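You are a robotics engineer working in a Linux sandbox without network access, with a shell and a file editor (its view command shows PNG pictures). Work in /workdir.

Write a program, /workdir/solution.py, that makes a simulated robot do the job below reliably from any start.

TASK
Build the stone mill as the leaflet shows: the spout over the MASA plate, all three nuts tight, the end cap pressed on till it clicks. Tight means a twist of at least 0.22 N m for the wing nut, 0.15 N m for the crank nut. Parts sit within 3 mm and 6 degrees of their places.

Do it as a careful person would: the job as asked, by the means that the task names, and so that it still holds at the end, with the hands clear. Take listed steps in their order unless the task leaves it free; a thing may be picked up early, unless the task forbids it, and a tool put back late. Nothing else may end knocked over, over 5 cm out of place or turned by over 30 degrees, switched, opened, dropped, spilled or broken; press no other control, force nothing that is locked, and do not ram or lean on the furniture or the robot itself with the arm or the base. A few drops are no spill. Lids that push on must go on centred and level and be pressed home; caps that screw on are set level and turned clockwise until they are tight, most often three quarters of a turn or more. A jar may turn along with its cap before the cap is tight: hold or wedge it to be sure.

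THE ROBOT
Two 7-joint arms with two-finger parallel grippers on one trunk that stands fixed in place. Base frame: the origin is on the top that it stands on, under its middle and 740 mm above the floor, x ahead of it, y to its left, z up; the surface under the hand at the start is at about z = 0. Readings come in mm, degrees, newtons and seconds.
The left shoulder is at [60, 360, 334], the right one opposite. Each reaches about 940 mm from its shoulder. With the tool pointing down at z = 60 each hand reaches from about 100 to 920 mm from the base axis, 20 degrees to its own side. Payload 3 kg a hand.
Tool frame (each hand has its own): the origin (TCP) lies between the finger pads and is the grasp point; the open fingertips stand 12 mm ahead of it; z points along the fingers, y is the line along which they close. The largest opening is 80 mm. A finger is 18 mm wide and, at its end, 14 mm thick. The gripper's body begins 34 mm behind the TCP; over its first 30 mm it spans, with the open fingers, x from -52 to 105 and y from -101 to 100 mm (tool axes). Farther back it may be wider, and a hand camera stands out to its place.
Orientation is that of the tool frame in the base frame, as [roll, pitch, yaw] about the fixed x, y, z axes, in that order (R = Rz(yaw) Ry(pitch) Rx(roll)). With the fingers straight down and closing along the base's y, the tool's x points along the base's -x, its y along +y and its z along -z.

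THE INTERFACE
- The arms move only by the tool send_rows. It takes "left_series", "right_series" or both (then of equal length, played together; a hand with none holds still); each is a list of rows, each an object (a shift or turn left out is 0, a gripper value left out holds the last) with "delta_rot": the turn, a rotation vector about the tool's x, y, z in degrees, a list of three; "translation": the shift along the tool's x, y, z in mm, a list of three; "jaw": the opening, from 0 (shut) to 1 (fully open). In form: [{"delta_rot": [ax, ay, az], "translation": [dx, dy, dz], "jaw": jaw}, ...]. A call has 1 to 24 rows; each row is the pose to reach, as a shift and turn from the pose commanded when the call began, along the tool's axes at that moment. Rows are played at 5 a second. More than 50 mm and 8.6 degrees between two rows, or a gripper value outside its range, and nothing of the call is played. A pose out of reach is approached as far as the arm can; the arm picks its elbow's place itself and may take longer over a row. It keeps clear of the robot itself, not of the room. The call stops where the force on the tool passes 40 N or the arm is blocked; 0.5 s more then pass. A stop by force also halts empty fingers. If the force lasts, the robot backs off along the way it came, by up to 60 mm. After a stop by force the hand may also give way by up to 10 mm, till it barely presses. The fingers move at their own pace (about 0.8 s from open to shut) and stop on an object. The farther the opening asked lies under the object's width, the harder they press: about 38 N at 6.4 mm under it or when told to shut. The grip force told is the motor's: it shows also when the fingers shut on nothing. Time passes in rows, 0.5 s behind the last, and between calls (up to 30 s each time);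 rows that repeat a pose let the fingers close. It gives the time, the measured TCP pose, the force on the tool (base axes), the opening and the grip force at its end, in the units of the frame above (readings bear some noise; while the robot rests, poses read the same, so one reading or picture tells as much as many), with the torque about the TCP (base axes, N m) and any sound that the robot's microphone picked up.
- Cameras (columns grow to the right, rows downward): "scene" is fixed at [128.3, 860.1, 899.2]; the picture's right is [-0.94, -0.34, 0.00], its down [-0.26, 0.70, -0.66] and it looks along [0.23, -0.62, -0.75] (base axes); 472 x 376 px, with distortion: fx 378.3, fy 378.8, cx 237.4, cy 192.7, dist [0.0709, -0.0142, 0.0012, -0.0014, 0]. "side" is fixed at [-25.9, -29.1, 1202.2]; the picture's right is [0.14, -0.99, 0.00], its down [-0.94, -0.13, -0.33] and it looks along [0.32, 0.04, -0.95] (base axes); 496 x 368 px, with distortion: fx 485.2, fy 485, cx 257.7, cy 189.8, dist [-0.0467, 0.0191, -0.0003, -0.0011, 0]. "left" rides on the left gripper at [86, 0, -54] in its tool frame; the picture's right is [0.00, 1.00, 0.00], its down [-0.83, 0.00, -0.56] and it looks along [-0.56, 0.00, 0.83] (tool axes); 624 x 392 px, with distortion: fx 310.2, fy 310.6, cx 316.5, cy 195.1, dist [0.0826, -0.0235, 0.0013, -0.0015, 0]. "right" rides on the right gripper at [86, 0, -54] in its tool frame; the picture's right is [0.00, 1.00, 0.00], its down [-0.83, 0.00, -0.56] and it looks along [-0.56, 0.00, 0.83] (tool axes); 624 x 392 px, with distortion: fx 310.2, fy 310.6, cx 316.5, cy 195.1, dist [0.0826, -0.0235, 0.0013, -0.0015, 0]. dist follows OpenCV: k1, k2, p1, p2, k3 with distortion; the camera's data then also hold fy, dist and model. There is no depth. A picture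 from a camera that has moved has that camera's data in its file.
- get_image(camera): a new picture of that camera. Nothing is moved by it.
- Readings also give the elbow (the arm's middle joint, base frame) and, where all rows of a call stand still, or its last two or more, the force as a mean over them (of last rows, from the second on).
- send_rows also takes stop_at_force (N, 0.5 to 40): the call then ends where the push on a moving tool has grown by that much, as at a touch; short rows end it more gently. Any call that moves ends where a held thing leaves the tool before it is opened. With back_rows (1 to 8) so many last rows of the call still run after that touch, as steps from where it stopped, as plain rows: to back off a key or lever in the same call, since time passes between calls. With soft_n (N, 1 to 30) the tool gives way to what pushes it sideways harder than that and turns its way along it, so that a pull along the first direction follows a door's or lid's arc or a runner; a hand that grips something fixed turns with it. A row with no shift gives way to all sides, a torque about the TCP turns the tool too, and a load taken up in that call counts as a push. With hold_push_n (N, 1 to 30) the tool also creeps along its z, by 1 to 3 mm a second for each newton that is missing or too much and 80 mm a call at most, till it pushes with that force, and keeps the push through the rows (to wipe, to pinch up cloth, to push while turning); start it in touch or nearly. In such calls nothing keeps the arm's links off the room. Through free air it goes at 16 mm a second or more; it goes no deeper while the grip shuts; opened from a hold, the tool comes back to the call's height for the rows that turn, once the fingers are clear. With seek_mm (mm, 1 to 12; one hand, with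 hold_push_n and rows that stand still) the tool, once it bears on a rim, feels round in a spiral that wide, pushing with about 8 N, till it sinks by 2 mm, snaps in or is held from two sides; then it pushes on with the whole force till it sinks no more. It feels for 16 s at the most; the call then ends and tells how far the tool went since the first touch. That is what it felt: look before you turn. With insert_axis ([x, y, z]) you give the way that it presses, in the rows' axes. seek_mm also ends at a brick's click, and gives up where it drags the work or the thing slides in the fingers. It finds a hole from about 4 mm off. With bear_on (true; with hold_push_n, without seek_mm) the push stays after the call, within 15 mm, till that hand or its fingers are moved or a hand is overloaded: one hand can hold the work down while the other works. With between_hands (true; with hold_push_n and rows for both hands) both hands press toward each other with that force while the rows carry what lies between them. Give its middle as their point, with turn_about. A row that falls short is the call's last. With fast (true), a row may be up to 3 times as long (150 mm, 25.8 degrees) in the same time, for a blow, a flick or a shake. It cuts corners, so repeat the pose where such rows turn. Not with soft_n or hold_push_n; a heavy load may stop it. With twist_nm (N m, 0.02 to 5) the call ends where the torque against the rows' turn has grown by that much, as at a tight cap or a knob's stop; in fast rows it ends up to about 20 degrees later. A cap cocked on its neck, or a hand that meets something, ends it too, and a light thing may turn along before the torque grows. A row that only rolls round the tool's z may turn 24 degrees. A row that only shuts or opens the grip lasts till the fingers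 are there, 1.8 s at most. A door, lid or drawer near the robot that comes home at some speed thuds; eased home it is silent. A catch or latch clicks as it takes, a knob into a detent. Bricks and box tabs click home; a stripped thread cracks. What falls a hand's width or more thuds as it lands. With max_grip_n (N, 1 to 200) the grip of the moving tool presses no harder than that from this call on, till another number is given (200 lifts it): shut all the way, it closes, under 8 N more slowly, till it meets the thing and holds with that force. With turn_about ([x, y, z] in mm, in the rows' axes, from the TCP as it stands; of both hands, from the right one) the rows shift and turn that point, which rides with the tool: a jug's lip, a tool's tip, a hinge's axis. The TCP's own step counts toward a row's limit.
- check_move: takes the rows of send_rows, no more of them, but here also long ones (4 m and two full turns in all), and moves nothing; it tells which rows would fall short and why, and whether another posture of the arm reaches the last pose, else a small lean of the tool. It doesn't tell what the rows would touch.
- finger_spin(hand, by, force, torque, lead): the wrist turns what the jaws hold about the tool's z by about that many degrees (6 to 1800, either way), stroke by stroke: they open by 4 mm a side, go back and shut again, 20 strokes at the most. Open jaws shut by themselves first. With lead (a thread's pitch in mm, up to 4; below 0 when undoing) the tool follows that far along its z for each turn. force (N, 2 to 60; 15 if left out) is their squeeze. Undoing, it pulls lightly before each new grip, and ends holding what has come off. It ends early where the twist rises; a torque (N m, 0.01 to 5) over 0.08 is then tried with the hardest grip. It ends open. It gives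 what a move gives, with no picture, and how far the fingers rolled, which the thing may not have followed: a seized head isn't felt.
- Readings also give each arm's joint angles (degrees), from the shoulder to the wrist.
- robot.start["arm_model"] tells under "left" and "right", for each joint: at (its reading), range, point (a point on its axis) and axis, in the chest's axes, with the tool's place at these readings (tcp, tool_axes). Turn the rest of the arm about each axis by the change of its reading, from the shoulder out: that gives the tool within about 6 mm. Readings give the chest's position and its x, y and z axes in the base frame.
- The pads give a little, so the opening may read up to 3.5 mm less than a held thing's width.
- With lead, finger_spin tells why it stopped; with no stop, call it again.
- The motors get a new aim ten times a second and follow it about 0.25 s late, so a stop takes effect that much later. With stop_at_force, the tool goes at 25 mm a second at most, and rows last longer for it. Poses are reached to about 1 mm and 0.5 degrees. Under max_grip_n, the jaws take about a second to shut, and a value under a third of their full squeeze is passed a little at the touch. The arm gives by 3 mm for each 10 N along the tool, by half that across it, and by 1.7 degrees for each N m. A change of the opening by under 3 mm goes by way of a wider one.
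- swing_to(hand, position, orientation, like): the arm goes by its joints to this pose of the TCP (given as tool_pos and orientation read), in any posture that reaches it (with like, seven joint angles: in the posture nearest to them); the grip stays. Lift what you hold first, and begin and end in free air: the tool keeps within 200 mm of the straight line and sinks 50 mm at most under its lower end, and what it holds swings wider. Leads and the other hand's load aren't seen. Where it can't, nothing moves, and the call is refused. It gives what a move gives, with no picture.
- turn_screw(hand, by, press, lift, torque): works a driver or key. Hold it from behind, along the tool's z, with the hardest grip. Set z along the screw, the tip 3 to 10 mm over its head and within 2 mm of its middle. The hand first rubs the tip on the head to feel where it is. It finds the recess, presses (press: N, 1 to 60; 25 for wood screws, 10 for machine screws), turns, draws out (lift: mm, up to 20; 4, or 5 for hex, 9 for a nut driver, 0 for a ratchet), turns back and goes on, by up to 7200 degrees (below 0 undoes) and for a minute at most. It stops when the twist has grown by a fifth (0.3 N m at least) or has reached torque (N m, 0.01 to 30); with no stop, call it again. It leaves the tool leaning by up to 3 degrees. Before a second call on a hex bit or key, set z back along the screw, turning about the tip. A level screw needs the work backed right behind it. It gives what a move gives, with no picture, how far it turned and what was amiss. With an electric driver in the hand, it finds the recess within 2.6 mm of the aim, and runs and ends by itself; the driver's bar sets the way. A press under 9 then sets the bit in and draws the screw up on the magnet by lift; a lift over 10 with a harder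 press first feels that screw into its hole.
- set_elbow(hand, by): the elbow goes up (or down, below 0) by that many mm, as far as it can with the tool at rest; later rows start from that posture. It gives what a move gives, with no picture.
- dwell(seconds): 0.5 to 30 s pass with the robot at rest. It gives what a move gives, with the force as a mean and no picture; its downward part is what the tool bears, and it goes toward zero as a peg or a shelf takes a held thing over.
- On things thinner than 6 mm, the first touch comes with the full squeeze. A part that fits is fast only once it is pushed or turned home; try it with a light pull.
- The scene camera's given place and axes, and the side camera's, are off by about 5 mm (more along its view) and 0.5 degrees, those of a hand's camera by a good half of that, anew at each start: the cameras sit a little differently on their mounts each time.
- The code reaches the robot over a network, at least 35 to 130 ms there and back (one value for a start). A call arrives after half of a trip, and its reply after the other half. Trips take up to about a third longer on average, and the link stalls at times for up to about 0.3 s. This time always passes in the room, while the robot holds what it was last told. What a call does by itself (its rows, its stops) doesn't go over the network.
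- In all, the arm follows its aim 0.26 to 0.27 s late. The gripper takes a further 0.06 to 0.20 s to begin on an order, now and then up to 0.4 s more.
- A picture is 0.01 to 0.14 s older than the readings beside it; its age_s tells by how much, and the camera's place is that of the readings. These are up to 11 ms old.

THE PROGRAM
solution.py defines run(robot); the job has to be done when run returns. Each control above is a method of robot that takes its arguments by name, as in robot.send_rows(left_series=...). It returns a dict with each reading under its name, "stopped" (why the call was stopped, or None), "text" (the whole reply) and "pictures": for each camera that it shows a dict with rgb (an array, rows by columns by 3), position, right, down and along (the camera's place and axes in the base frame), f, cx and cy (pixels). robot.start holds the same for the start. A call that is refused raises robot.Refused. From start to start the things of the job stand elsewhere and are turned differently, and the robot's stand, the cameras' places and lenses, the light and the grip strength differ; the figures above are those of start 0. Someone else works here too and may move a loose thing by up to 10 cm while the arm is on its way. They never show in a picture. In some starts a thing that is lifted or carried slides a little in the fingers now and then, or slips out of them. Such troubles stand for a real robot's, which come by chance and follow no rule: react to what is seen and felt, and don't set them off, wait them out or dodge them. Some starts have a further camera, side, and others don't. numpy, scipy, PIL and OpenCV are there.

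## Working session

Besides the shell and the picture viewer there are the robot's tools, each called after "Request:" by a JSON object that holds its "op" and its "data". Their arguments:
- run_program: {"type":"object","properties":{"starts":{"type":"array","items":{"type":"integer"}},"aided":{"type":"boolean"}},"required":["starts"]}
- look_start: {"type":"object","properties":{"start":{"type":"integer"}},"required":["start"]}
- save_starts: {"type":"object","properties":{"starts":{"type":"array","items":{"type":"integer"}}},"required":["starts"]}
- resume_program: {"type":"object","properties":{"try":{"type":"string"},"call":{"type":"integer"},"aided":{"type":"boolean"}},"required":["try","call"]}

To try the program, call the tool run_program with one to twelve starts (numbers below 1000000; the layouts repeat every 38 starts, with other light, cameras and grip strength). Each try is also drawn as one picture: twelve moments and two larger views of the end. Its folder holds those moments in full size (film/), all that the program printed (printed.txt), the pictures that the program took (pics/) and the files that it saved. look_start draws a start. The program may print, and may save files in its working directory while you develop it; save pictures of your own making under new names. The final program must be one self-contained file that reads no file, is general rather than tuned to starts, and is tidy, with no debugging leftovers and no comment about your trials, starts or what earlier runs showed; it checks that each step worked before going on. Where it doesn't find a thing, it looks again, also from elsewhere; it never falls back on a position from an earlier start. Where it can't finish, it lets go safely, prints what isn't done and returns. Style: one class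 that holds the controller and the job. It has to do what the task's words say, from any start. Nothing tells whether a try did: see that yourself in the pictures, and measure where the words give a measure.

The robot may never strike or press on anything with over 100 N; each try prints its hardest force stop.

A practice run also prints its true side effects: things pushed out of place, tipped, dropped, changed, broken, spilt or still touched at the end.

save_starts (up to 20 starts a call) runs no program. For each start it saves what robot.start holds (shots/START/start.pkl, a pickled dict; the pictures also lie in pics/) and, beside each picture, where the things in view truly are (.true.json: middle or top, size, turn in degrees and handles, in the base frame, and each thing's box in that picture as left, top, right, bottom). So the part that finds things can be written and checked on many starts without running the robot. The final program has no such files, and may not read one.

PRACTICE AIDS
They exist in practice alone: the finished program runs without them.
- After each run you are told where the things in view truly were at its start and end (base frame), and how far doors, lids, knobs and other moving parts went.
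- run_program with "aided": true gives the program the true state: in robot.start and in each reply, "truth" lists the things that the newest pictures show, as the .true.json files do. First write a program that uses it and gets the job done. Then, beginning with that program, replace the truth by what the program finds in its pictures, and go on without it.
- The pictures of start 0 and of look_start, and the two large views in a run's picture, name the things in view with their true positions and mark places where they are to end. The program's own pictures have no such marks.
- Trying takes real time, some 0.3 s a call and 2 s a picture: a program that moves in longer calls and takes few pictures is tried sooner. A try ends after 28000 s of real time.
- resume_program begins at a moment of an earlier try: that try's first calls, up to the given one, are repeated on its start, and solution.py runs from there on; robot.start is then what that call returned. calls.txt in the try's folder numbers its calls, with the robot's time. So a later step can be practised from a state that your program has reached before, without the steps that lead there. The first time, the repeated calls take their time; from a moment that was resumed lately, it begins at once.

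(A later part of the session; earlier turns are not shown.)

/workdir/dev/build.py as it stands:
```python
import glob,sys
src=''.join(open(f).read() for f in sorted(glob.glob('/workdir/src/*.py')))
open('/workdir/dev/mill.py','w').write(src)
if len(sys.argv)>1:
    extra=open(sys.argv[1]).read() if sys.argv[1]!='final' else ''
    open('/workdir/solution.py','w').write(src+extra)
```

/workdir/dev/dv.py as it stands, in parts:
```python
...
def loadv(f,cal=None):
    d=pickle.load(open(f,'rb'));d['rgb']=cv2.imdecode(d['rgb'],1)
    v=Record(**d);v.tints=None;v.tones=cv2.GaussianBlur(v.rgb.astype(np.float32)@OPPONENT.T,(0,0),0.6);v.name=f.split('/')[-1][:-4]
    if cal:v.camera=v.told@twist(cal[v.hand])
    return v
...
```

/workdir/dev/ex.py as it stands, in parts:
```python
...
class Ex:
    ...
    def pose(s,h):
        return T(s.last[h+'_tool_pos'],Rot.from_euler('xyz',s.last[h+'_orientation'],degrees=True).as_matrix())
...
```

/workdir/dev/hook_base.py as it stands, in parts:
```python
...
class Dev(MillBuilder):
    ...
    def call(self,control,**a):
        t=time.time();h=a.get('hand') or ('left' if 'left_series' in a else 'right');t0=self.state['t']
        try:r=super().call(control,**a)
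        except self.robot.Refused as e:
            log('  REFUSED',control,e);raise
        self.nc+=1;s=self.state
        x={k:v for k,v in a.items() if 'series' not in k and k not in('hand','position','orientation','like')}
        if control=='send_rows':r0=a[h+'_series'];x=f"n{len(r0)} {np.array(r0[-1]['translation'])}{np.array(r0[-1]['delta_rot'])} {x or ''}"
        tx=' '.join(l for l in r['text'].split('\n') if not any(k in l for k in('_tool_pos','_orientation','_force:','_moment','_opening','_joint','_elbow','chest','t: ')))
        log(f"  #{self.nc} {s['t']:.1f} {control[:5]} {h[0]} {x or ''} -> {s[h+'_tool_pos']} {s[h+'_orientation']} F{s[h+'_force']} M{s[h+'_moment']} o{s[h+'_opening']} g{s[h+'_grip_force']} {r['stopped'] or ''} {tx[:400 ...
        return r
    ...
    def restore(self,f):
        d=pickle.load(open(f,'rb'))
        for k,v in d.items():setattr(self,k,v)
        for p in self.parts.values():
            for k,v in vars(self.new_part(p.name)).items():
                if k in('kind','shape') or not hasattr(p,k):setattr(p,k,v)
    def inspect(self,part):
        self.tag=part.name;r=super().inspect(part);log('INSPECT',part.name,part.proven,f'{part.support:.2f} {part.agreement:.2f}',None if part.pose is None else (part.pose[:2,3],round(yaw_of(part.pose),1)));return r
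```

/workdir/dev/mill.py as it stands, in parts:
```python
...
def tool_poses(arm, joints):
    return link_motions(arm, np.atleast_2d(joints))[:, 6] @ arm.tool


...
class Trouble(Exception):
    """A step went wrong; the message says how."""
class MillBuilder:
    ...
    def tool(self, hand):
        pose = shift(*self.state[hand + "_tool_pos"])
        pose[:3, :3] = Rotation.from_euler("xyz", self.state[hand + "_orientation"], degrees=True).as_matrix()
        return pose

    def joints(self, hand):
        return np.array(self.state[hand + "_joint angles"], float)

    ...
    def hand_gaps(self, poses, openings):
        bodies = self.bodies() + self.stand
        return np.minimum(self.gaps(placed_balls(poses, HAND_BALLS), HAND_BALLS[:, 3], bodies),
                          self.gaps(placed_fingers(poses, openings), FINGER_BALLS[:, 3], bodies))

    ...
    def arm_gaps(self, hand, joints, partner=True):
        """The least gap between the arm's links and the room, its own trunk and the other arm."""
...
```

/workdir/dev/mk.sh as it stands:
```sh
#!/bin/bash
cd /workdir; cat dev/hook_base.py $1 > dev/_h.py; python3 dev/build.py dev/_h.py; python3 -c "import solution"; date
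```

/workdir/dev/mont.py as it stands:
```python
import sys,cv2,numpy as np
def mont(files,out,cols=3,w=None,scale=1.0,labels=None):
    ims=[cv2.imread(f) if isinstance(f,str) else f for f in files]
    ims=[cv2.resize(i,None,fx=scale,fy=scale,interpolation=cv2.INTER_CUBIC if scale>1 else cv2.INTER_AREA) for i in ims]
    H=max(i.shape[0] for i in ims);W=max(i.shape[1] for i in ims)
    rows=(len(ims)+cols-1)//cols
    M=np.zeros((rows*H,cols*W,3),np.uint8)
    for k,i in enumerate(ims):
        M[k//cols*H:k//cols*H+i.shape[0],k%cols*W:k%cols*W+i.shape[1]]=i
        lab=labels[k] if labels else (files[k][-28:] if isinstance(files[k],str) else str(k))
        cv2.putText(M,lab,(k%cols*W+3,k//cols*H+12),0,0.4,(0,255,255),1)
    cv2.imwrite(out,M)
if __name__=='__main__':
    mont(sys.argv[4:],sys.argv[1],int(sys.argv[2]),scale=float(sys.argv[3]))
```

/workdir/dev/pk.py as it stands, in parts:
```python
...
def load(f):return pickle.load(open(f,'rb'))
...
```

Request:
{"op": "run_program", "data": {"starts": [0,1,2,4,9,12,16,17]}}

```text
start 0: the program ran to its end; ended at 92 s after 36 calls; force stops 1, the hardest at 80 N; side effects: none; picture: runs/009_start0/film.png
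truly, at the start (base frame, mm): masa trough middle [291.0, 456.0, 12.0], turned 93.0 degrees; bed stone middle [532.0, 442.0, 15.0], turned 131.0 degrees; mill spindle middle [250.0, 106.0, 6.0], turned 103.0 degrees; runner stone middle [470.0, -247.0, 22.0], turned -100.0 degrees; feed worm middle [693.0, -181.0, 25.0], turned -89.0 degrees; corn hopper middle [259.0, -252.0, 27.0], turned 144.0 degrees; mill bridge middle [590.0, -360.0, 6.0], turned -178.0 degrees; bearing bush middle [149.0, 203.0, 11.0], turned -142.0 degrees; mill crank middle [272.0, -91.0, 37.0], turned 146.0 degrees; crank grip middle [265.0, 251.0, 28.0], turned -81.0 degrees; wing nut middle [179.0, 20.0, 11.0], turned -134.0 degrees; wing nut middle [505.0, 181.0, 11.0], turned 79.0 degrees; crank nut middle [150.0, -97.0, 8.0], turned -125.0 degrees; end cap middle [310.0, 282.0, 8.0], turned 92.0 degrees; stone mill leaflet middle [633.0, 89.0, 133.0], turned -91.0 degrees; narrow divider middle [415.0, -426.0, 48.0], turned 0.0 degrees
truly, at the end (base frame, mm): masa trough middle [291.0, 456.0, 12.0], turned 93.0 degrees; bed stone middle [532.0, 442.0, 15.0], turned 131.0 degrees; mill spindle middle [250.0, 106.0, 6.0], turned 103.0 degrees; runner stone middle [470.0, -247.0, 22.0], turned -100.0 degrees; feed worm middle [693.0, -181.0, 25.0], turned -89.0 degrees; corn hopper middle [259.0, -252.0, 27.0], turned 144.0 degrees; mill bridge middle [590.0, -360.0, 6.0], turned -178.0 degrees; bearing bush middle [149.0, 203.0, 11.0], turned -142.0 degrees; mill crank middle [272.0, -91.0, 37.0], turned 146.0 degrees; crank grip middle [265.0, 251.0, 28.0], turned -81.0 degrees; wing nut middle [179.0, 20.0, 11.0], turned -134.0 degrees; wing nut middle [505.0, 181.0, 11.0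], turned 79.0 degrees; crank nut middle [150.0, -97.0, 8.0], turned -125.0 degrees; end cap middle [310.0, 282.0, 8.0], turned 92.0 degrees; narrow divider middle [415.0, -426.0, 48.0], turned 0.0 degrees; wide divider middle [415.0, -474.0, 48.0], turned 0.0 degrees
ERR
['spindle', 'runner stone', 'feed worm', 'hopper', 'bridge', 'bush', 'first wing nut', 'second wing nut', 'crank', 'crank nut', 'grip']

start 1: the program ran to its end; ended at 128 s after 63 calls; force stops 0; side effects: none; picture: runs/009_start1/film.png
truly, at the start (base frame, mm): masa trough middle [271.0, 383.0, 12.0], turned 66.0 degrees; bed stone middle [554.0, 335.0, 15.0], turned 154.0 degrees; mill spindle middle [210.0, 45.0, 6.0], turned 95.0 degrees; runner stone middle [450.0, -271.0, 22.0], turned -108.0 degrees; feed worm middle [400.0, 226.0, 25.0], turned -128.0 degrees; corn hopper middle [293.0, -200.0, 27.0], turned 174.0 degrees; mill bridge middle [568.0, -404.0, 6.0], turned 85.0 degrees; bearing bush middle [119.0, -163.0, 11.0], turned -79.0 degrees; mill crank middle [197.0, -157.0, 37.0], turned -87.0 degrees; crank grip middle [423.0, 402.0, 28.0], turned -129.0 degrees; wing nut middle [137.0, 46.0, 11.0], turned 134.0 degrees; wing nut middle [279.0, 220.0, 11.0], turned -118.0 degrees; crank nut middle [123.0, -8.0, 8.0], turned -14.0 degrees; end cap middle [189.0, 197.0, 8.0], turned -177.0 degrees; stone mill leaflet middle [589.0, 26.0, 133.0], turned -90.0 degrees
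truly, at the end (base frame, mm): masa trough middle [271.0, 383.0, 12.0], turned 66.0 degrees; bed stone middle [554.0, 335.0, 15.0], turned 154.0 degrees; mill spindle middle [210.0, 45.0, 6.0], turned 95.0 degrees; runner stone middle [450.0, -271.0, 22.0], turned -108.0 degrees; feed worm middle [400.0, 226.0, 25.0], turned -128.0 degrees; corn hopper middle [293.0, -200.0, 27.0], turned 174.0 degrees; mill bridge middle [568.0, -404.0, 6.0], turned 85.0 degrees; bearing bush middle [119.0, -163.0, 11.0], turned -79.0 degrees; mill crank middle [197.0, -157.0, 37.0], turned -87.0 degrees; crank grip middle [423.0, 402.0, 28.0], turned -129.0 degrees; wing nut middle [137.0, 46.0, 11.0], turned 134.0 degrees; wing nut middle [279.0, 220.0, 11.0], turned -118.0 degrees; crank nut middle [123.0, -8.0, 8.0], turned -14.0 degrees; end cap middle [189.0, 197.0, 8.0], turned -177.0 degrees; narrow divider middle [365.0, -476.0, 48.0], turned 0.0 degrees; wide divider middle [365.0, -524.0, 48.0], turned 0.0 degrees
['grip']

start 2: the program ran to its end; ended at 132 s after 63 calls; force stops 0; side effects: none; picture: runs/009_start2/film.png
truly, at the start (base frame, mm): masa trough middle [265.0, 335.0, 12.0], turned -1.0 degrees; bed stone middle [516.0, 325.0, 15.0], turned 168.0 degrees; mill spindle middle [194.0, 64.0, 6.0], turned 82.0 degrees; runner stone middle [455.0, -240.0, 22.0], turned -90.0 degrees; feed worm middle [327.0, -205.0, 25.0], turned -122.0 degrees; corn hopper middle [271.0, -332.0, 27.0], turned 4.0 degrees; mill bridge middle [513.0, -371.0, 6.0], turned 16.0 degrees; bearing bush middle [91.0, -35.0, 11.0], turned -104.0 degrees; mill crank middle [107.0, -133.0, 37.0], turned -36.0 degrees; crank grip middle [478.0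, 425.0, 28.0], turned -61.0 degrees; wing nut middle [81.0, 101.0, 11.0], turned -43.0 degrees; wing nut middle [451.0, 163.0, 11.0], turned 12.0 degrees; crank nut middle [242.0, -232.0, 8.0], turned 8.0 degrees; end cap middle [418.0, 409.0, 8.0], turned 128.0 degrees; stone mill leaflet middle [589.0, 30.0, 133.0], turned -90.0 degrees; narrow divider middle [365.0, -476.0, 48.0], turned 0.0 degrees
truly, at the end (base frame, mm): masa trough middle [265.0, 335.0, 12.0], turned -1.0 degrees; bed stone middle [516.0, 325.0, 15.0], turned 168.0 degrees; mill spindle middle [194.0, 64.0, 6.0], turned 82.0 degrees; runner stone middle [455.0, -240.0, 22.0], turned -90.0 degrees; feed worm middle [327.0, -205.0, 25.0], turned -122.0 degrees; corn hopper middle [271.0, -332.0, 27.0], turned 4.0 degrees; mill bridge middle [513.0, -371.0, 6.0], turned 16.0 degrees; bearing bush middle [91.0, -35.0, 11.0], turned -104.0 degrees; mill crank middle [107.0, -133.0, 37.0], turned -36.0 degrees; crank grip middle [478.0, 425.0, 28.0], turned -61.0 degrees; wing nut middle [81.0, 101.0, 11.0], turned -43.0 degrees; wing nut middle [451.0, 163.0, 11.0], turned 12.0 degrees; crank nut middle [242.0, -232.0, 8.0], turned 8.0 degrees; end cap middle [418.0, 409.0, 8.0], turned 128.0 degrees; narrow divider middle [365.0, -476.0, 48.0], turned 0.0 degrees; wide divider middle [365.0, -524.0, 48.0], turned 0.0 degrees
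[]

start 4: the program ran to its end; ended at 179 s after 72 calls; force stops 0; side effects: none; picture: runs/009_start4/film.png
truly, at the start (base frame, mm): masa trough middle [341.0, 384.0, 12.0], turned -92.0 degrees; bed stone middle [603.0, 454.0, 15.0], turned -42.0 degrees; mill spindle middle [231.0, 25.0, 6.0], turned 100.0 degrees; runner stone middle [493.0, -194.0, 22.0], turned -86.0 degrees; feed worm middle [263.0, -314.0, 25.0], turned -30.0 degrees; corn hopper middle [344.0, -169.0, 27.0], turned 5.0 degrees; mill bridge middle [529.0, -341.0, 6.0], turned -13.0 degrees; bearing bush middle [654.0, -178.0, 11.0], turned 146.0 degrees; mill crank middle [153.0, -249.0, 37.0], turned 38.0 degrees; crank grip middle [354.0, 233.0, 28.0], turned 52.0 degrees; wing nut middle [120.0, 160.0, 11.0], turned 170.0 degrees; wing nut middle [328.0, 540.0, 11.0], turned 98.0 degrees; crank nut middle [134.0, -114.0, 8.0], turned 66.0 degrees; end cap middle [196.0, 372.0, 8.0], turned -116.0 degrees; stone mill leaflet middle [631.0, 87.0, 133.0], turned -91.0 degrees; narrow divider middle [415.0, -426.0, 48.0], turned 0.0 degrees
truly, at the end (base frame, mm): masa trough middle [341.0, 384.0, 12.0], turned -92.0 degrees; bed stone middle [603.0, 454.0, 15.0], turned -42.0 degrees; mill spindle middle [231.0, 25.0, 6.0], turned 100.0 degrees; runner stone middle [493.0, -194.0, 22.0], turned -86.0 degrees; feed worm middle [263.0, -314.0, 25.0], turned -30.0 degrees; corn hopper middle [344.0, -169.0, 27.0], turned 5.0 degrees; mill bridge middle [529.0, -341.0, 6.0], turned -13.0 degrees; bearing bush middle [654.0, -178.0, 11.0], turned 146.0 degrees; mill crank middle [153.0, -249.0, 37.0], turned 38.0 degrees; crank grip middle [354.0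, 233.0, 28.0], turned 52.0 degrees; wing nut middle [120.0, 160.0, 11.0], turned 170.0 degrees; wing nut middle [328.0, 540.0, 11.0], turned 98.0 degrees; crank nut middle [134.0, -114.0, 8.0], turned 66.0 degrees; end cap middle [196.0, 372.0, 8.0], turned -116.0 degrees; narrow divider middle [415.0, -426.0, 48.0], turned 0.0 degrees; wide divider middle [415.0, -474.0, 48.0], turned 0.0 degrees
['grip']

start 9: the program ran to its end; ended at 183 s after 75 calls; force stops 0; side effects: none; picture: runs/009_start9/film.png
truly, at the start (base frame, mm): masa trough middle [242.0, 192.0, 12.0], turned -68.0 degrees; bed stone middle [491.0, 222.0, 15.0], turned -73.0 degrees; mill spindle middle [175.0, -39.0, 6.0], turned 75.0 degrees; runner stone middle [455.0, -340.0, 22.0], turned -90.0 degrees; feed worm middle [96.0, -195.0, 25.0], turned 137.0 degrees; corn hopper middle [200.0, -430.0, 27.0], turned -74.0 degrees; mill bridge middle [438.0, -456.0, 6.0], turned -174.0 degrees; bearing bush middle [455.0, -214.0, 11.0], turned -17.0 degrees; mill crank middle [326.0, -267.0, 37.0], turned 1.0 degrees; crank grip middle [456.0, 352.0, 28.0], turned 33.0 degrees; wing nut middle [309.0, 368.0, 11.0], turned 120.0 degrees; wing nut middle [233.0, 11.0, 11.0], turned 100.0 degrees; crank nut middle [230.0, -270.0, 8.0], turned -158.0 degrees; end cap middle [609.0, 287.0, 8.0], turned 110.0 degrees; stone mill leaflet middle [589.0, -70.0, 133.0], turned -90.0 degrees; narrow divider middle [365.0, -576.0, 48.0], turned 0.0 degrees
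truly, at the end (base frame, mm): masa trough middle [242.0, 192.0, 12.0], turned -68.0 degrees; bed stone middle [491.0, 222.0, 15.0], turned -73.0 degrees; mill spindle middle [175.0, -39.0, 6.0], turned 75.0 degrees; runner stone middle [455.0, -340.0, 22.0], turned -90.0 degrees; feed worm middle [96.0, -195.0, 25.0], turned 137.0 degrees; corn hopper middle [200.0, -430.0, 27.0], turned -74.0 degrees; mill bridge middle [438.0, -456.0, 6.0], turned -174.0 degrees; bearing bush middle [455.0, -214.0, 11.0], turned -17.0 degrees; mill crank middle [326.0, -267.0, 37.0], turned 1.0 degrees; crank grip middle [456.0, 352.0, 28.0], turned 33.0 degrees; wing nut middle [309.0, 368.0, 11.0], turned 120.0 degrees; wing nut middle [233.0, 11.0, 11.0], turned 100.0 degrees; crank nut middle [230.0, -270.0, 8.0], turned -158.0 degrees; end cap middle [609.0, 287.0, 8.0], turned 110.0 degrees; stone mill leaflet middle [589.0, -70.0, 133.0], turned -90.0 degrees
['grip']

start 12: the program ran to its end; ended at 141 s after 67 calls; force stops 0; side effects: none; picture: runs/009_start12/film.png
truly, at the start (base frame, mm): masa trough middle [283.0, 337.0, 12.0], turned 117.0 degrees; bed stone middle [563.0, 277.0, 15.0], turned -76.0 degrees; mill spindle middle [249.0, 44.0, 6.0], turned 98.0 degrees; runner stone middle [505.0, -290.0, 22.0], turned -90.0 degrees; feed worm middle [361.0, -213.0, 25.0], turned -58.0 degrees; corn hopper middle [362.0, -397.0, 27.0], turned 178.0 degrees; mill bridge middle [576.0, -392.0, 6.0], turned -3.0 degrees; bearing bush middle [163.0, 13.0, 11.0], turned 37.0 degrees; mill crank middle [256.0, -177.0, 37.0], turned -85.0 degrees; crank grip middle [496.0, 122.0, 28.0], turned 121.0 degrees; wing nut middle [160.0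, 100.0, 11.0], turned 66.0 degrees; wing nut middle [392.0, 164.0, 11.0], turned -162.0 degrees; crank nut middle [416.0, -215.0, 8.0], turned -113.0 degrees; end cap middle [503.0, -19.0, 8.0], turned -4.0 degrees; stone mill leaflet middle [639.0, -20.0, 133.0], turned -90.0 degrees; narrow divider middle [415.0, -526.0, 48.0], turned 0.0 degrees
truly, at the end (base frame, mm): masa trough middle [283.0, 337.0, 12.0], turned 117.0 degrees; bed stone middle [563.0, 277.0, 15.0], turned -76.0 degrees; mill spindle middle [249.0, 44.0, 6.0], turned 98.0 degrees; runner stone middle [505.0, -290.0, 22.0], turned -90.0 degrees; feed worm middle [361.0, -213.0, 25.0], turned -58.0 degrees; corn hopper middle [362.0, -397.0, 27.0], turned 178.0 degrees; mill bridge middle [576.0, -392.0, 6.0], turned -3.0 degrees; bearing bush middle [163.0, 13.0, 11.0], turned 37.0 degrees; mill crank middle [256.0, -177.0, 37.0], turned -85.0 degrees; crank grip middle [496.0, 122.0, 28.0], turned 121.0 degrees; wing nut middle [160.0, 100.0, 11.0], turned 66.0 degrees; wing nut middle [392.0, 164.0, 11.0], turned -162.0 degrees; crank nut middle [416.0, -215.0, 8.0], turned -113.0 degrees; end cap middle [503.0, -19.0, 8.0], turned -4.0 degrees; narrow divider middle [415.0, -526.0, 48.0], turned 0.0 degrees; wide divider middle [415.0, -574.0, 48.0], turned 0.0 degrees
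[]

start 16: the program ran to its end; ended at 143 s after 66 calls; force stops 0; side effects: none; picture: runs/009_start16/film.png
truly, at the start (base frame, mm): masa trough middle [248.0, 337.0, 12.0], turned -121.0 degrees; bed stone middle [543.0, 339.0, 15.0], turned -164.0 degrees; mill spindle middle [259.0, -46.0, 6.0], turned 106.0 degrees; runner stone middle [509.0, -250.0, 22.0], turned -90.0 degrees; feed worm middle [374.0, -158.0, 25.0], turned -62.0 degrees; corn hopper middle [225.0, -371.0, 27.0], turned 47.0 degrees; mill bridge middle [530.0, -394.0, 6.0], turned -3.0 degrees; bearing bush middle [98.0, -9.0, 11.0], turned -96.0 degrees; mill crank middle [279.0, -231.0, 37.0], turned 151.0 degrees; crank grip middle [445.0, 370.0, 28.0], turned -84.0 degrees; wing nut middle [137.0, -85.0, 11.0], turned -138.0 degrees; wing nut middle [497.0, 123.0, 11.0], turned 128.0 degrees; crank nut middle [157.0, 31.0, 8.0], turned -83.0 degrees; end cap middle [259.0, 92.0, 8.0], turned 38.0 degrees; stone mill leaflet middle [644.0, 43.0, 133.0], turned -90.0 degrees; narrow divider middle [415.0, -476.0, 48.0], turned 0.0 degrees
truly, at the end (base frame, mm): masa trough middle [248.0, 337.0, 12.0], turned -121.0 degrees; bed stone middle [543.0, 339.0, 15.0], turned -164.0 degrees; mill spindle middle [259.0, -46.0, 6.0], turned 106.0 degrees; runner stone middle [509.0, -250.0, 22.0], turned -90.0 degrees; feed worm middle [374.0, -158.0, 25.0], turned -62.0 degrees; corn hopper middle [225.0, -371.0, 27.0], turned 47.0 degrees; mill bridge middle [530.0, -394.0, 6.0], turned -3.0 degrees; bearing bush middle [98.0, -9.0, 11.0], turned -96.0 degrees; mill crank middle [279.0, -231.0, 37.0], turned 151.0 degrees; crank grip middle [445.0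, 370.0, 28.0], turned -84.0 degrees; wing nut middle [137.0, -85.0, 11.0], turned -138.0 degrees; wing nut middle [497.0, 123.0, 11.0], turned 128.0 degrees; crank nut middle [157.0, 31.0, 8.0], turned -83.0 degrees; end cap middle [259.0, 92.0, 8.0], turned 38.0 degrees; narrow divider middle [415.0, -476.0, 48.0], turned 0.0 degrees; wide divider middle [415.0, -524.0, 48.0], turned 0.0 degrees
[]

start 17: the program ran to its end; ended at 152 s after 69 calls; force stops 0; side effects: none; picture: runs/009_start17/film.png
truly, at the start (base frame, mm): masa trough middle [265.0, 442.0, 12.0], turned 161.0 degrees; bed stone middle [618.0, 385.0, 15.0], turned 11.0 degrees; mill spindle middle [257.0, 97.0, 6.0], turned 95.0 degrees; runner stone middle [510.0, -202.0, 22.0], turned -80.0 degrees; feed worm middle [457.0, -86.0, 25.0], turned -2.0 degrees; corn hopper middle [346.0, -216.0, 27.0], turned 37.0 degrees; mill bridge middle [673.0, -279.0, 6.0], turned 101.0 degrees; bearing bush middle [135.0, -220.0, 11.0], turned 159.0 degrees; mill crank middle [145.0, -60.0, 37.0], turned 19.0 degrees; crank grip middle [509.0, 408.0, 28.0], turned -38.0 degrees; wing nut middle [193.0, 206.0, 11.0], turned 32.0 degrees; wing nut middle [528.0, 329.0, 11.0], turned 85.0 degrees; crank nut middle [259.0, -39.0, 8.0], turned -45.0 degrees; end cap middle [406.0, 247.0, 8.0], turned -70.0 degrees; stone mill leaflet middle [639.0, 80.0, 133.0], turned -90.0 degrees
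truly, at the end (base frame, mm): masa trough middle [265.0, 442.0, 12.0], turned 161.0 degrees; bed stone middle [618.0, 385.0, 15.0], turned 11.0 degrees; mill spindle middle [257.0, 97.0, 6.0], turned 95.0 degrees; runner stone middle [510.0, -202.0, 22.0], turned -80.0 degrees; feed worm middle [457.0, -86.0, 25.0], turned -2.0 degrees; corn hopper middle [346.0, -216.0, 27.0], turned 37.0 degrees; mill bridge middle [673.0, -279.0, 6.0], turned 101.0 degrees; bearing bush middle [135.0, -220.0, 11.0], turned 159.0 degrees; mill crank middle [145.0, -60.0, 37.0], turned 19.0 degrees; crank grip middle [509.0, 408.0, 28.0], turned -38.0 degrees; wing nut middle [528.0, 329.0, 11.0], turned 85.0 degrees; crank nut middle [259.0, -39.0, 8.0], turned -45.0 degrees; end cap middle [406.0, 247.0, 8.0], turned -70.0 degrees; narrow divider middle [415.0, -426.0, 48.0], turned 0.0 degrees; wide divider middle [415.0, -474.0, 48.0], turned 0.0 degrees; divider holder middle [415.0, -450.0, 11.0], turned 0.0 degrees
[]
```

```bash
cd /workdir && tail -22 runs/009_start0/log.txt | cut -c1-260; for s in 1 2 4 9 12 16 17; do echo "== $s"; grep INSPECT runs/009_start$s/log.txt | awk '{$1="";printf "%s;", $0}' | sed -E 's/\(array\(\[[^]]*\]\), np.float64\(([^)]*)\)\)/\1/g; s/True //g'; echo; done
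```

```text
    views += [view for part in self.unproven() for view in self.inspect(part)]
                                                           ~~~~~~~~~~~~^^^^^^
  File "solution.py", line 1521, in inspect
    self.tag=part.name;r=super().inspect(part);log('INSPECT',part.name,part.proven,f'{part.support:.2f} {part.agreement:.2f}',None if part.pose is None else (part.pose[:2,3],round(yaw_of(part.pose),1)));return r
                         ~~~~~~~~~~~~~~~^^^^^^
  File "solution.py", line 1190, in inspect
    views = views or self.look_from_above(hand, middle, height, (74, 84, 62))
                     ~~~~~~~~~~~~~~~~~~~~^^^^^^^^^^^^^^^^^^^^^^^^^^^^^^^^^^^^
  File "solution.py", line 1133, in look_from_above
    if self.reach(hand, poses, np.array([abs(elevations[0] - steep) / 12 for steep, _ in ways])) is None:
       ~~~~~~~~~~^^^^^^^^^^^^^^^^^^^^^^^^^^^^^^^^^^^^^^^^^^^^^^^^^^^^^^^^^^^^^^^^^^^^^^^^^^^^^^^
  File "solution.py", line 1124, in reach
    self.travel(hand, joints[effort.argmin()])
    ~~~~~~~~~~~^^^^^^^^^^^^^^^^^^^^^^^^^^^^^^^
  File "solution.py", line 1100, in travel
    self.swing(hand, joints)
    ~~~~~~~~~~^^^^^^^^^^^^^^
  File "solution.py", line 1090, in swing
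    raise Trouble(f"the {hand} arm was stopped on its way: {stopped}")
<run_path>.Trouble: the left arm was stopped on its way: stopped (left hand): the force on the tool passed its limit at 80 N (the readings are from after the stop); the commanded pose is now the measured one

CHECKPOINT survey 36
== 1
 grip False 0.46 0.54 None; trough 0.50 0.88 155.3; bed stone 0.49 0.92 63.0; feed worm 0.57 0.82 51.3; second wing nut 0.61 0.52 62.8; end cap 0.88 0.82 0.0; spindle 0.48 0.73 85.8; first wing nut 0.69 0.53 134.4; crank nut 0.79 0.88 -0.0; crank 0.72 0.75 92.8; bush 0.90 0.84 0.0; hopper 0.42 0.87 -0.1; runner stone 0.73 0.87 68.7; bridge 0.86 0.87 84.7;
== 2
 grip 0.48 0.54 0.0; end cap 0.85 0.80 -0.0; trough 0.44 0.90 86.1; bed stone 0.48 0.91 77.1; first wing nut 0.70 0.67 11.4; spindle 0.58 0.73 -100.1; second wing nut 0.74 0.72 137.2; bush 0.62 0.86 0.0; crank 0.66 0.74 143.2; feed worm 0.55 0.79 57.7; crank nut 0.62 0.85 -0.0; runner stone 0.63 0.90 0.3; hopper 0.34 0.87 -0.1; bridge 0.74 0.87 16.2;
== 4
 first wing nut 0.66 0.53 98.2; bed stone 0.50 0.91 48.9; trough 0.55 0.89 -1.5; end cap 0.82 0.85 0.1; second wing nut 0.68 0.68 -9.7; spindle 0.50 0.74 94.1; crank nut 0.68 0.86 0.1; hopper 0.42 0.84 -0.1; bush 0.63 0.85 -0.0; runner stone 0.64 0.86 -0.2; crank 0.65 0.73 -142.1; feed worm 0.52 0.51 57.2; bridge 0.75 0.87 167.0;
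== 9
 first wing nut 0.55 0.70 121.6; grip False 0.47 0.52 None; end cap 0.83 0.79 -0.0; bed stone 0.59 0.92 17.5; trough 0.50 0.90 20.8; spindle 0.63 0.78 70.3; feed worm 0.59 0.55 43.3; bush 0.67 0.87 0.0; crank 0.65 0.79 -179.3; crank nut 0.76 0.86 -0.0; runner stone 0.70 0.86 0.2; hopper 0.41 0.87 0.1; bridge 0.74 0.86 5.7; second wing nut 0.58 0.53 98.9;
== 12
 trough 0.45 0.89 -153.1; bed stone 0.54 0.92 103.9; first wing nut 0.56 0.64 16.8; spindle 0.46 0.76 -63.6; grip 0.48 0.63 -0.0; second wing nut 0.56 0.69 65.0; bush 0.61 0.84 0.1; end cap 0.78 0.76 0.1; crank 0.62 0.74 93.7; feed worm 0.59 0.77 31.9; crank nut 0.55 0.88 0.0; runner stone 0.60 0.87 80.9; bridge 0.65 0.85 177.3; hopper 0.35 0.84 -0.1;
== 16
 grip 0.50 0.57 0.1; bed stone 0.57 0.91 16.4; trough 0.49 0.89 -31.1; second wing nut 0.59 0.56 128.0; end cap 0.88 0.77 0.0; spindle 0.49 0.72 168.0; crank nut 0.61 0.87 0.1; bush 0.44 0.64 -0.1; first wing nut 0.48 0.71 40.8; feed worm 0.63 0.77 27.4; runner stone 0.63 0.85 0.3; crank 0.63 0.75 -28.8; hopper 0.34 0.87 -0.1; bridge 0.60 0.86 177.1;
== 17
 trough 0.51 0.89 -110.0; grip 0.47 0.62 0.4; bed stone 0.52 0.90 11.3; first wing nut 0.60 0.46 84.3; end cap 0.87 0.78 -0.0; second wing nut 0.69 0.67 31.9; spindle 0.58 0.77 -80.1; crank nut 0.69 0.88 -0.1; crank 0.69 0.72 -161.5; feed worm 0.61 0.76 88.6; runner stone 0.71 0.85 11.3; hopper 0.44 0.84 -0.1; bush 0.79 0.90 -0.0; bridge 0.80 0.80 101.2;
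```

View /workdir/runs/009_start0/film.png

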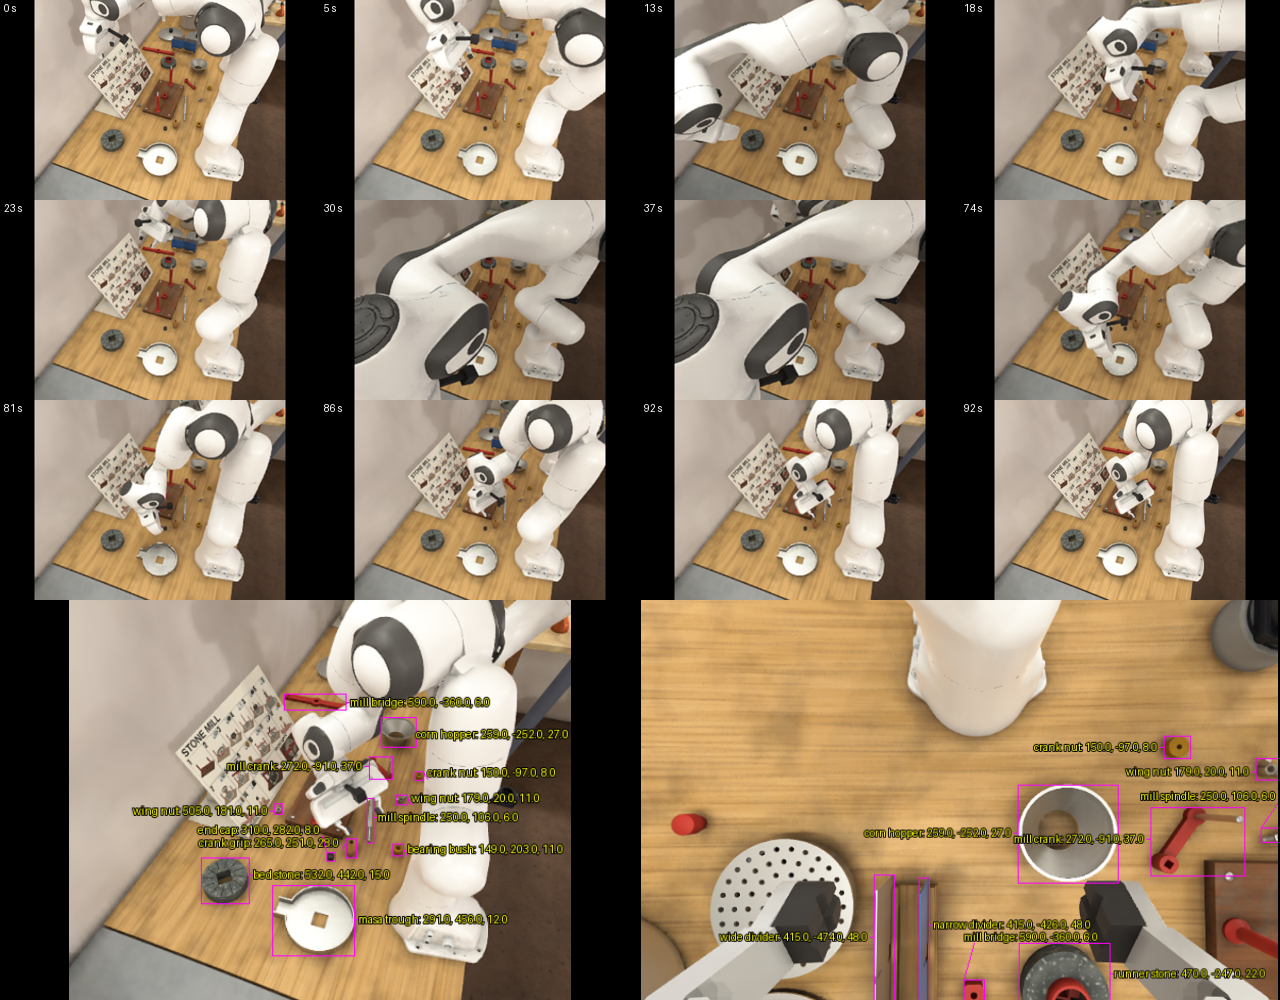

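```bash
cd /workdir && grep -n "#" runs/009_start0/log.txt | tail -9 | cut -c1-330; python3 - <<'EOF'
import sys;sys.path.insert(0,'dev')
from dv import *
import json
for f in sorted(glob.glob('runs/009_start0/v*.pkl'))[-3:]:
    v=loadv(f);print(f,v.tool[:3,3],v.reading[:3,3])
d=pickle.load(open('runs/009_start0/ck_survey.pkl','rb'));print(d['base'][:3,3],d['fixtures'].keys(),{k:(None if p.pose is None else p.pose[:2,3]) for k,p in d['parts'].items()})
EOF
```

```text
29:  #28 look left bed stone-look_from_above
31:  #29 81.0 swing l  -> [338.2, 298.2, 85.6] [-180.0, -28.3, -150.2] F[0.0, -0.4, -0.5] M[-0.01, 0.0, -0.03] o80.2 g0.1  
32:  #30 look left end cap-look_from_above
34:  #31 83.8 swing l  -> [448.2, 393.1, 303.8] [-176.9, -11.5, -174.7] F[-0.8, -0.6, -0.4] M[0.0, 0.01, 0.02] o80.2 g0.1  
35:  #32 85.2 swing l  -> [290.8, 236.2, 193.0] [-180.0, -28.1, 149.8] F[-0.4, 0.7, 0.0] M[-0.02, 0.01, 0.02] o80.2 g0.0  
36:  #33 86.4 swing l  -> [291.5, 235.9, 123.0] [-179.8, -28.1, 150.0] F[-0.1, 0.2, 0.1] M[0.0, 0.01, -0.02] o80.2 g0.0  
37:  #34 look left grip-look_from_above
39:  #35 89.8 swing l  -> [291.7, 236.2, 282.9] [-179.8, -27.8, 150.0] F[-0.6, -0.1, 0.1] M[-0.02, -0.01, -0.04] o80.2 g0.0  
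40:  #36 91.9 swing l  -> [247.3, 224.3, 122.0] [-159.7, -49.6, 125.6] F[-0.4, 0.9, 0.1] M[-0.04, -0.03, 0.03] o80.2 g0.1 stopped (left hand): the force on the tool passed its limit at 80 N (the readings are from after the stop); the commanded pose is now the measured one stops so far: 1, the hardest at 80 N stopped (left hand):
runs/009_start0/v028_bedstone-look_from_above.pkl [528.46 442.07 165.94] [529.4 442.  165. ]
runs/009_start0/v030_endcap-look_from_above.pkl [337.47 298.8   86.44] [338.2 298.2  85.6]
runs/009_start0/v034_grip-look_from_above.pkl [290.62 236.01 123.88] [291.5 235.9 123. ]
[384.59  80.1   -0.  ] dict_keys(['base', 'leaflet']) {'trough': array([276.08, 453.17]), 'bed stone': array([531.38, 442.07]), 'spindle': array([227.55, 200.26]), 'runner stone': array([ 471.8 , -248.59]), 'feed worm': array([ 694.77, -182.05]), 'hopper': array([ 259.11, -253.02]), 'bridge': array([ 590.87, -360.71]), 'bush': array([148.58, 202.98]), 'first wing nut': array([504.66, 181.68]), 'second wing nut': array([179.36,  19.93]), 'crank': array([ 303.24, -111.82]), 'crank nut': array([149.76, -96.52]), 'grip': None, 'end cap': array([309.74, 282.16])}
```

```bash
cd /workdir && sed -i "s|if control=='send_rows':r0=|if control=='swing_to':x=f\"like{np.array(a['like'])} q{self.joints(h)}\"\n        if control=='send_rows':r0=|" dev/hook_base.py && python3 - <<'EOF'
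p='dev/hook_base.py';s=open(p).read()
s=s.replace("""if not any(k in l for k in('_tool_pos','_orientation','_force:','_moment','_opening','_joint','_elbow','chest','t: ')))""","""if not any(l.startswith(k) for k in('left_','right_','chest','t: ','stopped (')))""")
open(p,'w').write(s)
EOF
cat > dev/h4.py <<'EOF'
def run(robot):
    b=Dev(robot);b.restore('/workdir/runs/009_start0/ck_survey.pkl')
    print(b.joints('left'),b.joints('right'))
    def sw(h,j):
        print('swing',j,tool_poses(b.arms[h],j)[0][:3,3])
        w=np.linspace(b.joints(h),j,21);P=tool_poses(b.arms[h],w)
        for q,p,g,a in zip(w,P,b.hand_gaps(P,80),b.arm_gaps(h,w)):print(q,p[:3,3],Rotation.from_matrix(p[:3,:3]).as_euler('xyz',degrees=True),round(g),round(a))
        raise Trouble()
    b.swing=sw
    try:b.inspect(b.parts['bush'])
    except Trouble:pass
EOF
dev/mk.sh dev/h4.py
```

```text
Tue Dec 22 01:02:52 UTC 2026
```

Request:
{"op": "resume_program", "data": {"try": "009_start0", "call": 35}}

```text
start 0: the program ran to its end; ended at 89 s after 0 calls; force stops 0; side effects: none; picture: runs/010_start0/film.png
truly, at the start (base frame, mm): masa trough middle [291.0, 456.0, 12.0], turned 93.0 degrees; bed stone middle [532.0, 442.0, 15.0], turned 131.0 degrees; mill spindle middle [250.0, 106.0, 6.0], turned 103.0 degrees; runner stone middle [470.0, -247.0, 22.0], turned -100.0 degrees; feed worm middle [693.0, -181.0, 25.0], turned -89.0 degrees; corn hopper middle [259.0, -252.0, 27.0], turned 144.0 degrees; mill bridge middle [590.0, -360.0, 6.0], turned -178.0 degrees; bearing bush middle [149.0, 203.0, 11.0], turned -142.0 degrees; mill crank middle [272.0, -91.0, 37.0], turned 146.0 degrees; crank grip middle [265.0, 251.0, 28.0], turned -81.0 degrees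; wing nut middle [179.0, 20.0, 11.0], turned -134.0 degrees; wing nut middle [505.0, 181.0, 11.0], turned 79.0 degrees; crank nut middle [150.0, -97.0, 8.0], turned -125.0 degrees; end cap middle [310.0, 282.0, 8.0], turned 92.0 degrees; stone mill leaflet middle [633.0, 89.0, 133.0], turned -91.0 degrees; narrow divider middle [415.0, -426.0, 48.0], turned 0.0 degrees
truly, at the end (base frame, mm): masa trough middle [291.0, 456.0, 12.0], turned 93.0 degrees; bed stone middle [532.0, 442.0, 15.0], turned 131.0 degrees; mill spindle middle [250.0, 106.0, 6.0], turned 103.0 degrees; runner stone middle [470.0, -247.0, 22.0], turned -100.0 degrees; feed worm middle [693.0, -181.0, 25.0], turned -89.0 degrees; corn hopper middle [259.0, -252.0, 27.0], turned 144.0 degrees; mill bridge middle [590.0, -360.0, 6.0], turned -178.0 degrees; bearing bush middle [149.0, 203.0, 11.0], turned -142.0 degrees; mill crank middle [272.0, -91.0, 37.0], turned 146.0 degrees; crank grip middle [265.0, 251.0, 28.0], turned -81.0 degrees; wing nut middle [179.0, 20.0, 11.0], turned -134.0 degrees; wing nut middle [505.0, 181.0, 11.0], turned 79.0 degrees; crank nut middle [150.0, -97.0, 8.0], turned -125.0 degrees; end cap middle [310.0, 282.0, 8.0], turned 92.0 degrees; narrow divider middle [415.0, -426.0, 48.0], turned 0.0 degrees; wide divider middle [415.0, -474.0, 48.0], turned 0.0 degrees
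[ 25.1 -29.7   3.3 153.    0.6  84.5  -2.6] [ -3.  -42.1  -0.2 152.4  -1.8 103.7  -3. ]
swing [-58.1  69.1 120.5 159.7 -35.2 100.6  44.3] [164.6 175.2 255.4]
[ 25.1 -29.7   3.3 153.    0.6  84.5  -2.6] [291.8 236.3 283.2] [-179.9  -27.9  150. ] 40 40
[ 20.9 -24.8   9.2 153.3  -1.2  85.3  -0.3] [284.  244.9 259. ] [174.4 -34.1 152.9] 40 40
[ 16.8 -19.8  15.  153.7  -3.   86.1   2.1] [274.2 253.8 236.5] [168.8 -40.1 155.8] 40 40
[ 12.6 -14.9  20.9 154.   -4.8  86.9   4.4] [262.4 262.2 216.1] [163.3 -45.7 158.6] 40 40
[  8.5  -9.9  26.7 154.3  -6.6  87.7   6.8] [249.  269.7 198. ] [158.1 -50.9 161.1] 40 40
[  4.3  -5.   32.6 154.7  -8.3  88.5   9.1] [234.3 275.6 182.4] [153.3 -55.8 163.2] 40 40
[  0.1  -0.1  38.5 155.  -10.1  89.3  11.5] [218.9 279.7 169.5] [149.4 -60.2 164.5] 40 40
[ -4.    4.9  44.3 155.3 -11.9  90.1  13.8] [203.1 281.6 159.1] [146.7 -64.3 164.5] 38 40
[ -8.2   9.8  50.2 155.7 -13.7  91.   16.2] [187.5 281.2 151.4] [145.9 -67.8 162.6] 40 40
[-12.4  14.8  56.  156.  -15.5  91.8  18.5] [172.7 278.4 146.3] [148.  -70.7 157.9] 40 40
[-16.5  19.7  61.9 156.3 -17.3  92.6  20.9] [159.2 273.3 143.8] [153.5 -72.6 150. ] 40 40
[-20.7  24.6  67.8 156.7 -19.1  93.4  23.2] [147.3 266.  143.8] [161.9 -73.1 139.4] 40 40
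[-24.8  29.6  73.6 157.  -20.9  94.2  25.6] [137.6 256.8 146.4] [171.  -72.1 128.4] 40 40
[-29.   34.5  79.5 157.3 -22.6  95.   27.9] [130.4 246.  151.4] [178.1 -69.6 119.6] 40 40
[-33.2  39.5  85.3 157.7 -24.4  95.8  30.3] [126.1 234.1 159. ] [-177.5  -65.8  114. ] 40 40
[-37.3  44.4  91.2 158.  -26.2  96.6  32.6] [124.7 221.6 169. ] [-175.5  -61.1  111.2] 40 40
[-41.5  49.3  97.1 158.3 -28.   97.4  35. ] [126.6 209.2 181.5] [-175.2  -55.6  110.6] 40 40
[-45.6  54.3 102.9 158.7 -29.8  98.2  37.3] [131.7 197.6 196.5] [-175.9  -49.4  111.5] 40 40
[-49.8  59.2 108.8 159.  -31.6  99.   39.6] [140.  187.5 213.9] [-177.1  -42.8  113.5] 40 39
[-54.   64.2 114.6 159.4 -33.4  99.8  42. ] [151.1 179.8 233.5] [-178.6  -35.7  116.4] 40 39
[-58.1  69.1 120.5 159.7 -35.2 100.6  44.3] [164.6 175.2 255.4] [180.  -28.2 120. ] 40 40
```

```bash
cd /workdir && cat > dev/h4.py <<'EOF'
def run(robot):
    b=Dev(robot);b.restore('/workdir/runs/009_start0/ck_survey.pkl')
    print(b.joints('left'),b.joints('right'))
    def sw(h,j):
        print('swing',j,tool_poses(b.arms[h],j)[0][:3,3])
        w=np.linspace(b.joints(h),j,11);P=tool_poses(b.arms[h],w)
        for q,p,g,a in zip(w,P,b.hand_gaps(P,80),b.arm_gaps(h,w)):print(q,p[:3,3],Rotation.from_matrix(p[:3,:3]).as_euler('xyz',degrees=True),round(g),round(a))
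        b.state[h+'_joint angles']=j
    b.swing=sw;b.look=lambda h:1/0
    try:b.inspect(b.parts['bush'])
    except ZeroDivisionError:pass
EOF
dev/mk.sh dev/h4.py
```

```text
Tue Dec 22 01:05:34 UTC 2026
```

Request:
{"op": "resume_program", "data": {"try": "009_start0", "call": 34}}

```text
start 0: the program ran to its end; ended at 86 s after 0 calls; force stops 0; side effects: none; picture: runs/011_start0/film.png
truly, at the start (base frame, mm): masa trough middle [291.0, 456.0, 12.0], turned 93.0 degrees; bed stone middle [532.0, 442.0, 15.0], turned 131.0 degrees; mill spindle middle [250.0, 106.0, 6.0], turned 103.0 degrees; runner stone middle [470.0, -247.0, 22.0], turned -100.0 degrees; feed worm middle [693.0, -181.0, 25.0], turned -89.0 degrees; corn hopper middle [259.0, -252.0, 27.0], turned 144.0 degrees; mill bridge middle [590.0, -360.0, 6.0], turned -178.0 degrees; bearing bush middle [149.0, 203.0, 11.0], turned -142.0 degrees; mill crank middle [272.0, -91.0, 37.0], turned 146.0 degrees; crank grip middle [265.0, 251.0, 28.0], turned -81.0 degrees; wing nut middle [179.0, 20.0, 11.0], turned -134.0 degrees; wing nut middle [505.0, 181.0, 11.0], turned 79.0 degrees; crank nut middle [150.0, -97.0, 8.0], turned -125.0 degrees; end cap middle [310.0, 282.0, 8.0], turned 92.0 degrees; stone mill leaflet middle [633.0, 89.0, 133.0], turned -91.0 degrees; narrow divider middle [415.0, -426.0, 48.0], turned 0.0 degrees
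truly, at the end (base frame, mm): masa trough middle [291.0, 456.0, 12.0], turned 93.0 degrees; bed stone middle [532.0, 442.0, 15.0], turned 131.0 degrees; mill spindle middle [250.0, 106.0, 6.0], turned 103.0 degrees; runner stone middle [470.0, -247.0, 22.0], turned -100.0 degrees; feed worm middle [693.0, -181.0, 25.0], turned -89.0 degrees; corn hopper middle [259.0, -252.0, 27.0], turned 144.0 degrees; mill bridge middle [590.0, -360.0, 6.0], turned -178.0 degrees; bearing bush middle [149.0, 203.0, 11.0], turned -142.0 degrees; mill crank middle [272.0, -91.0, 37.0], turned 146.0 degrees; crank grip middle [265.0, 251.0, 28.0], turned -81.0 degrees; wing nut middle [179.0, 20.0, 11.0], turned -134.0 degrees; wing nut middle [505.0, 181.0, 11.0], turned 79.0 degrees; crank nut middle [150.0, -97.0, 8.0], turned -125.0 degrees; end cap middle [310.0, 282.0, 8.0], turned 92.0 degrees; narrow divider middle [415.0, -426.0, 48.0], turned 0.0 degrees; wide divider middle [415.0, -474.0, 48.0], turned 0.0 degrees
 75.4  -2.1] [300.  232.5 233.6] [180.  -28.1 150.1] 40 40
[ 25.3 -25.1   3.2 154.7   0.4  78.5  -2.2] [298.  233.4 250.1] [-180.   -28.1  150.1] 40 40
[ 25.3 -27.3   3.1 153.8   0.5  81.6  -2.4] [295.1 234.6 266.7] [-179.9  -28.1  150.1] 40 40
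[ 25.3 -29.6   3.1 152.9   0.5  84.7  -2.5] [291.3 236.3 283.3] [-179.9  -28.1  150. ] 40 40
swing [-37.4  60.4  97.9 165.5 -53.9  65.6  42.2] [ 84.1  91.2 146.2]
[ 25.3 -29.6   3.1 152.9   0.5  84.7  -2.5] [291.3 236.3 283.3] [-179.9  -28.1  150. ] 40 40
[ 19.1 -20.6  12.6 154.2  -4.9  82.8   2. ] [286.2 253.1 235.1] [168.7 -36.5 154.1] 40 40
[ 12.8 -11.6  22.1 155.4 -10.3  80.9   6.5] [273.4 268.3 191.3] [159.2 -43.7 156.3] 40 40
[  6.5  -2.6  31.5 156.7 -15.8  79.   10.9] [253.5 278.4 152.3] [153.1 -50.1 155.4] 35 40
[  0.2   6.4  41.  158.  -21.2  77.1  15.4] [227.5 280.6 118.9] [152.4 -55.1 149.9] 33 40
[ -6.   15.4  50.5 159.2 -26.7  75.2  19.9] [196.9 272.7  92.5] [158.1 -57.8 138.9] 36 40
[-12.3  24.4  60.  160.5 -32.1  73.2  24.3] [164.3 253.4  75.3] [168.6 -56.7 124.6] 40 40
[-18.6  33.4  69.5 161.7 -37.6  71.3  28.8] [132.8 222.8  69.8] [178.7 -51.  112.1] 40 40
[-24.8  42.4  79.  163.  -43.   69.4  33.3] [106.4 182.7  78.8] [-174.6  -41.3  104.8] 39 40
[-31.1  51.4  88.5 164.3 -48.4  67.5  37.7] [ 89.2 137.  104. ] [-170.8  -29.   102.1] 40 38
[-37.4  60.4  97.9 165.5 -53.9  65.6  42.2] [ 84.1  91.2 146.2] [-168.6  -14.9  103.1] 26 30
swing [-48.3  53.7  88.5 165.4 -57.5  73.7  43.3] [164.6 175.2  95.4]
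[-37.4  60.4  97.9 165.5 -53.9  65.6  42.2] [ 84.1  91.2 146.2] [-168.6  -14.9  103.1] 26 30
[-38.5  59.8  97.  165.5 -54.2  66.4  42.3] [ 93.4  97.9 140.1] [-169.6  -16.3  104.6] 34 29
[-39.6  59.1  96.1 165.5 -54.6  67.2  42.4] [102.4 105.  134.2] [-170.7  -17.6  106.2] 40 28
[-40.7  58.4  95.1 165.5 -55.   68.   42.5] [111.2 112.5 128.5] [-171.8  -19.   107.8] 40 27
[-41.7  57.7  94.2 165.5 -55.3  68.8  42.6] [119.8 120.4 123.1] [-172.9  -20.3  109.4] 40 26
[-42.8  57.1  93.2 165.5 -55.7  69.6  42.7] [128.1 128.6 117.9] [-174.   -21.7  111.1] 40 25
[-43.9  56.4  92.3 165.5 -56.   70.4  42.8] [136.  137.3 112.9] [-175.2  -23.   112.8] 40 24
[-45.   55.7  91.4 165.4 -56.4  71.2  42.9] [143.7 146.3 108.2] [-176.3  -24.3  114.5] 40 23
[-46.1  55.   90.4 165.4 -56.7  72.   43.1] [151.  155.6 103.7] [-177.5  -25.6  116.3] 40 23
[-47.2  54.4  89.5 165.4 -57.1  72.8  43.2] [158.  165.2  99.4] [-178.7  -26.9  118.1] 40 22
[-48.3  53.7  88.5 165.4 -57.5  73.7  43.3] [164.6 175.2  95.4] [180.  -28.2 120. ] 40 21
```

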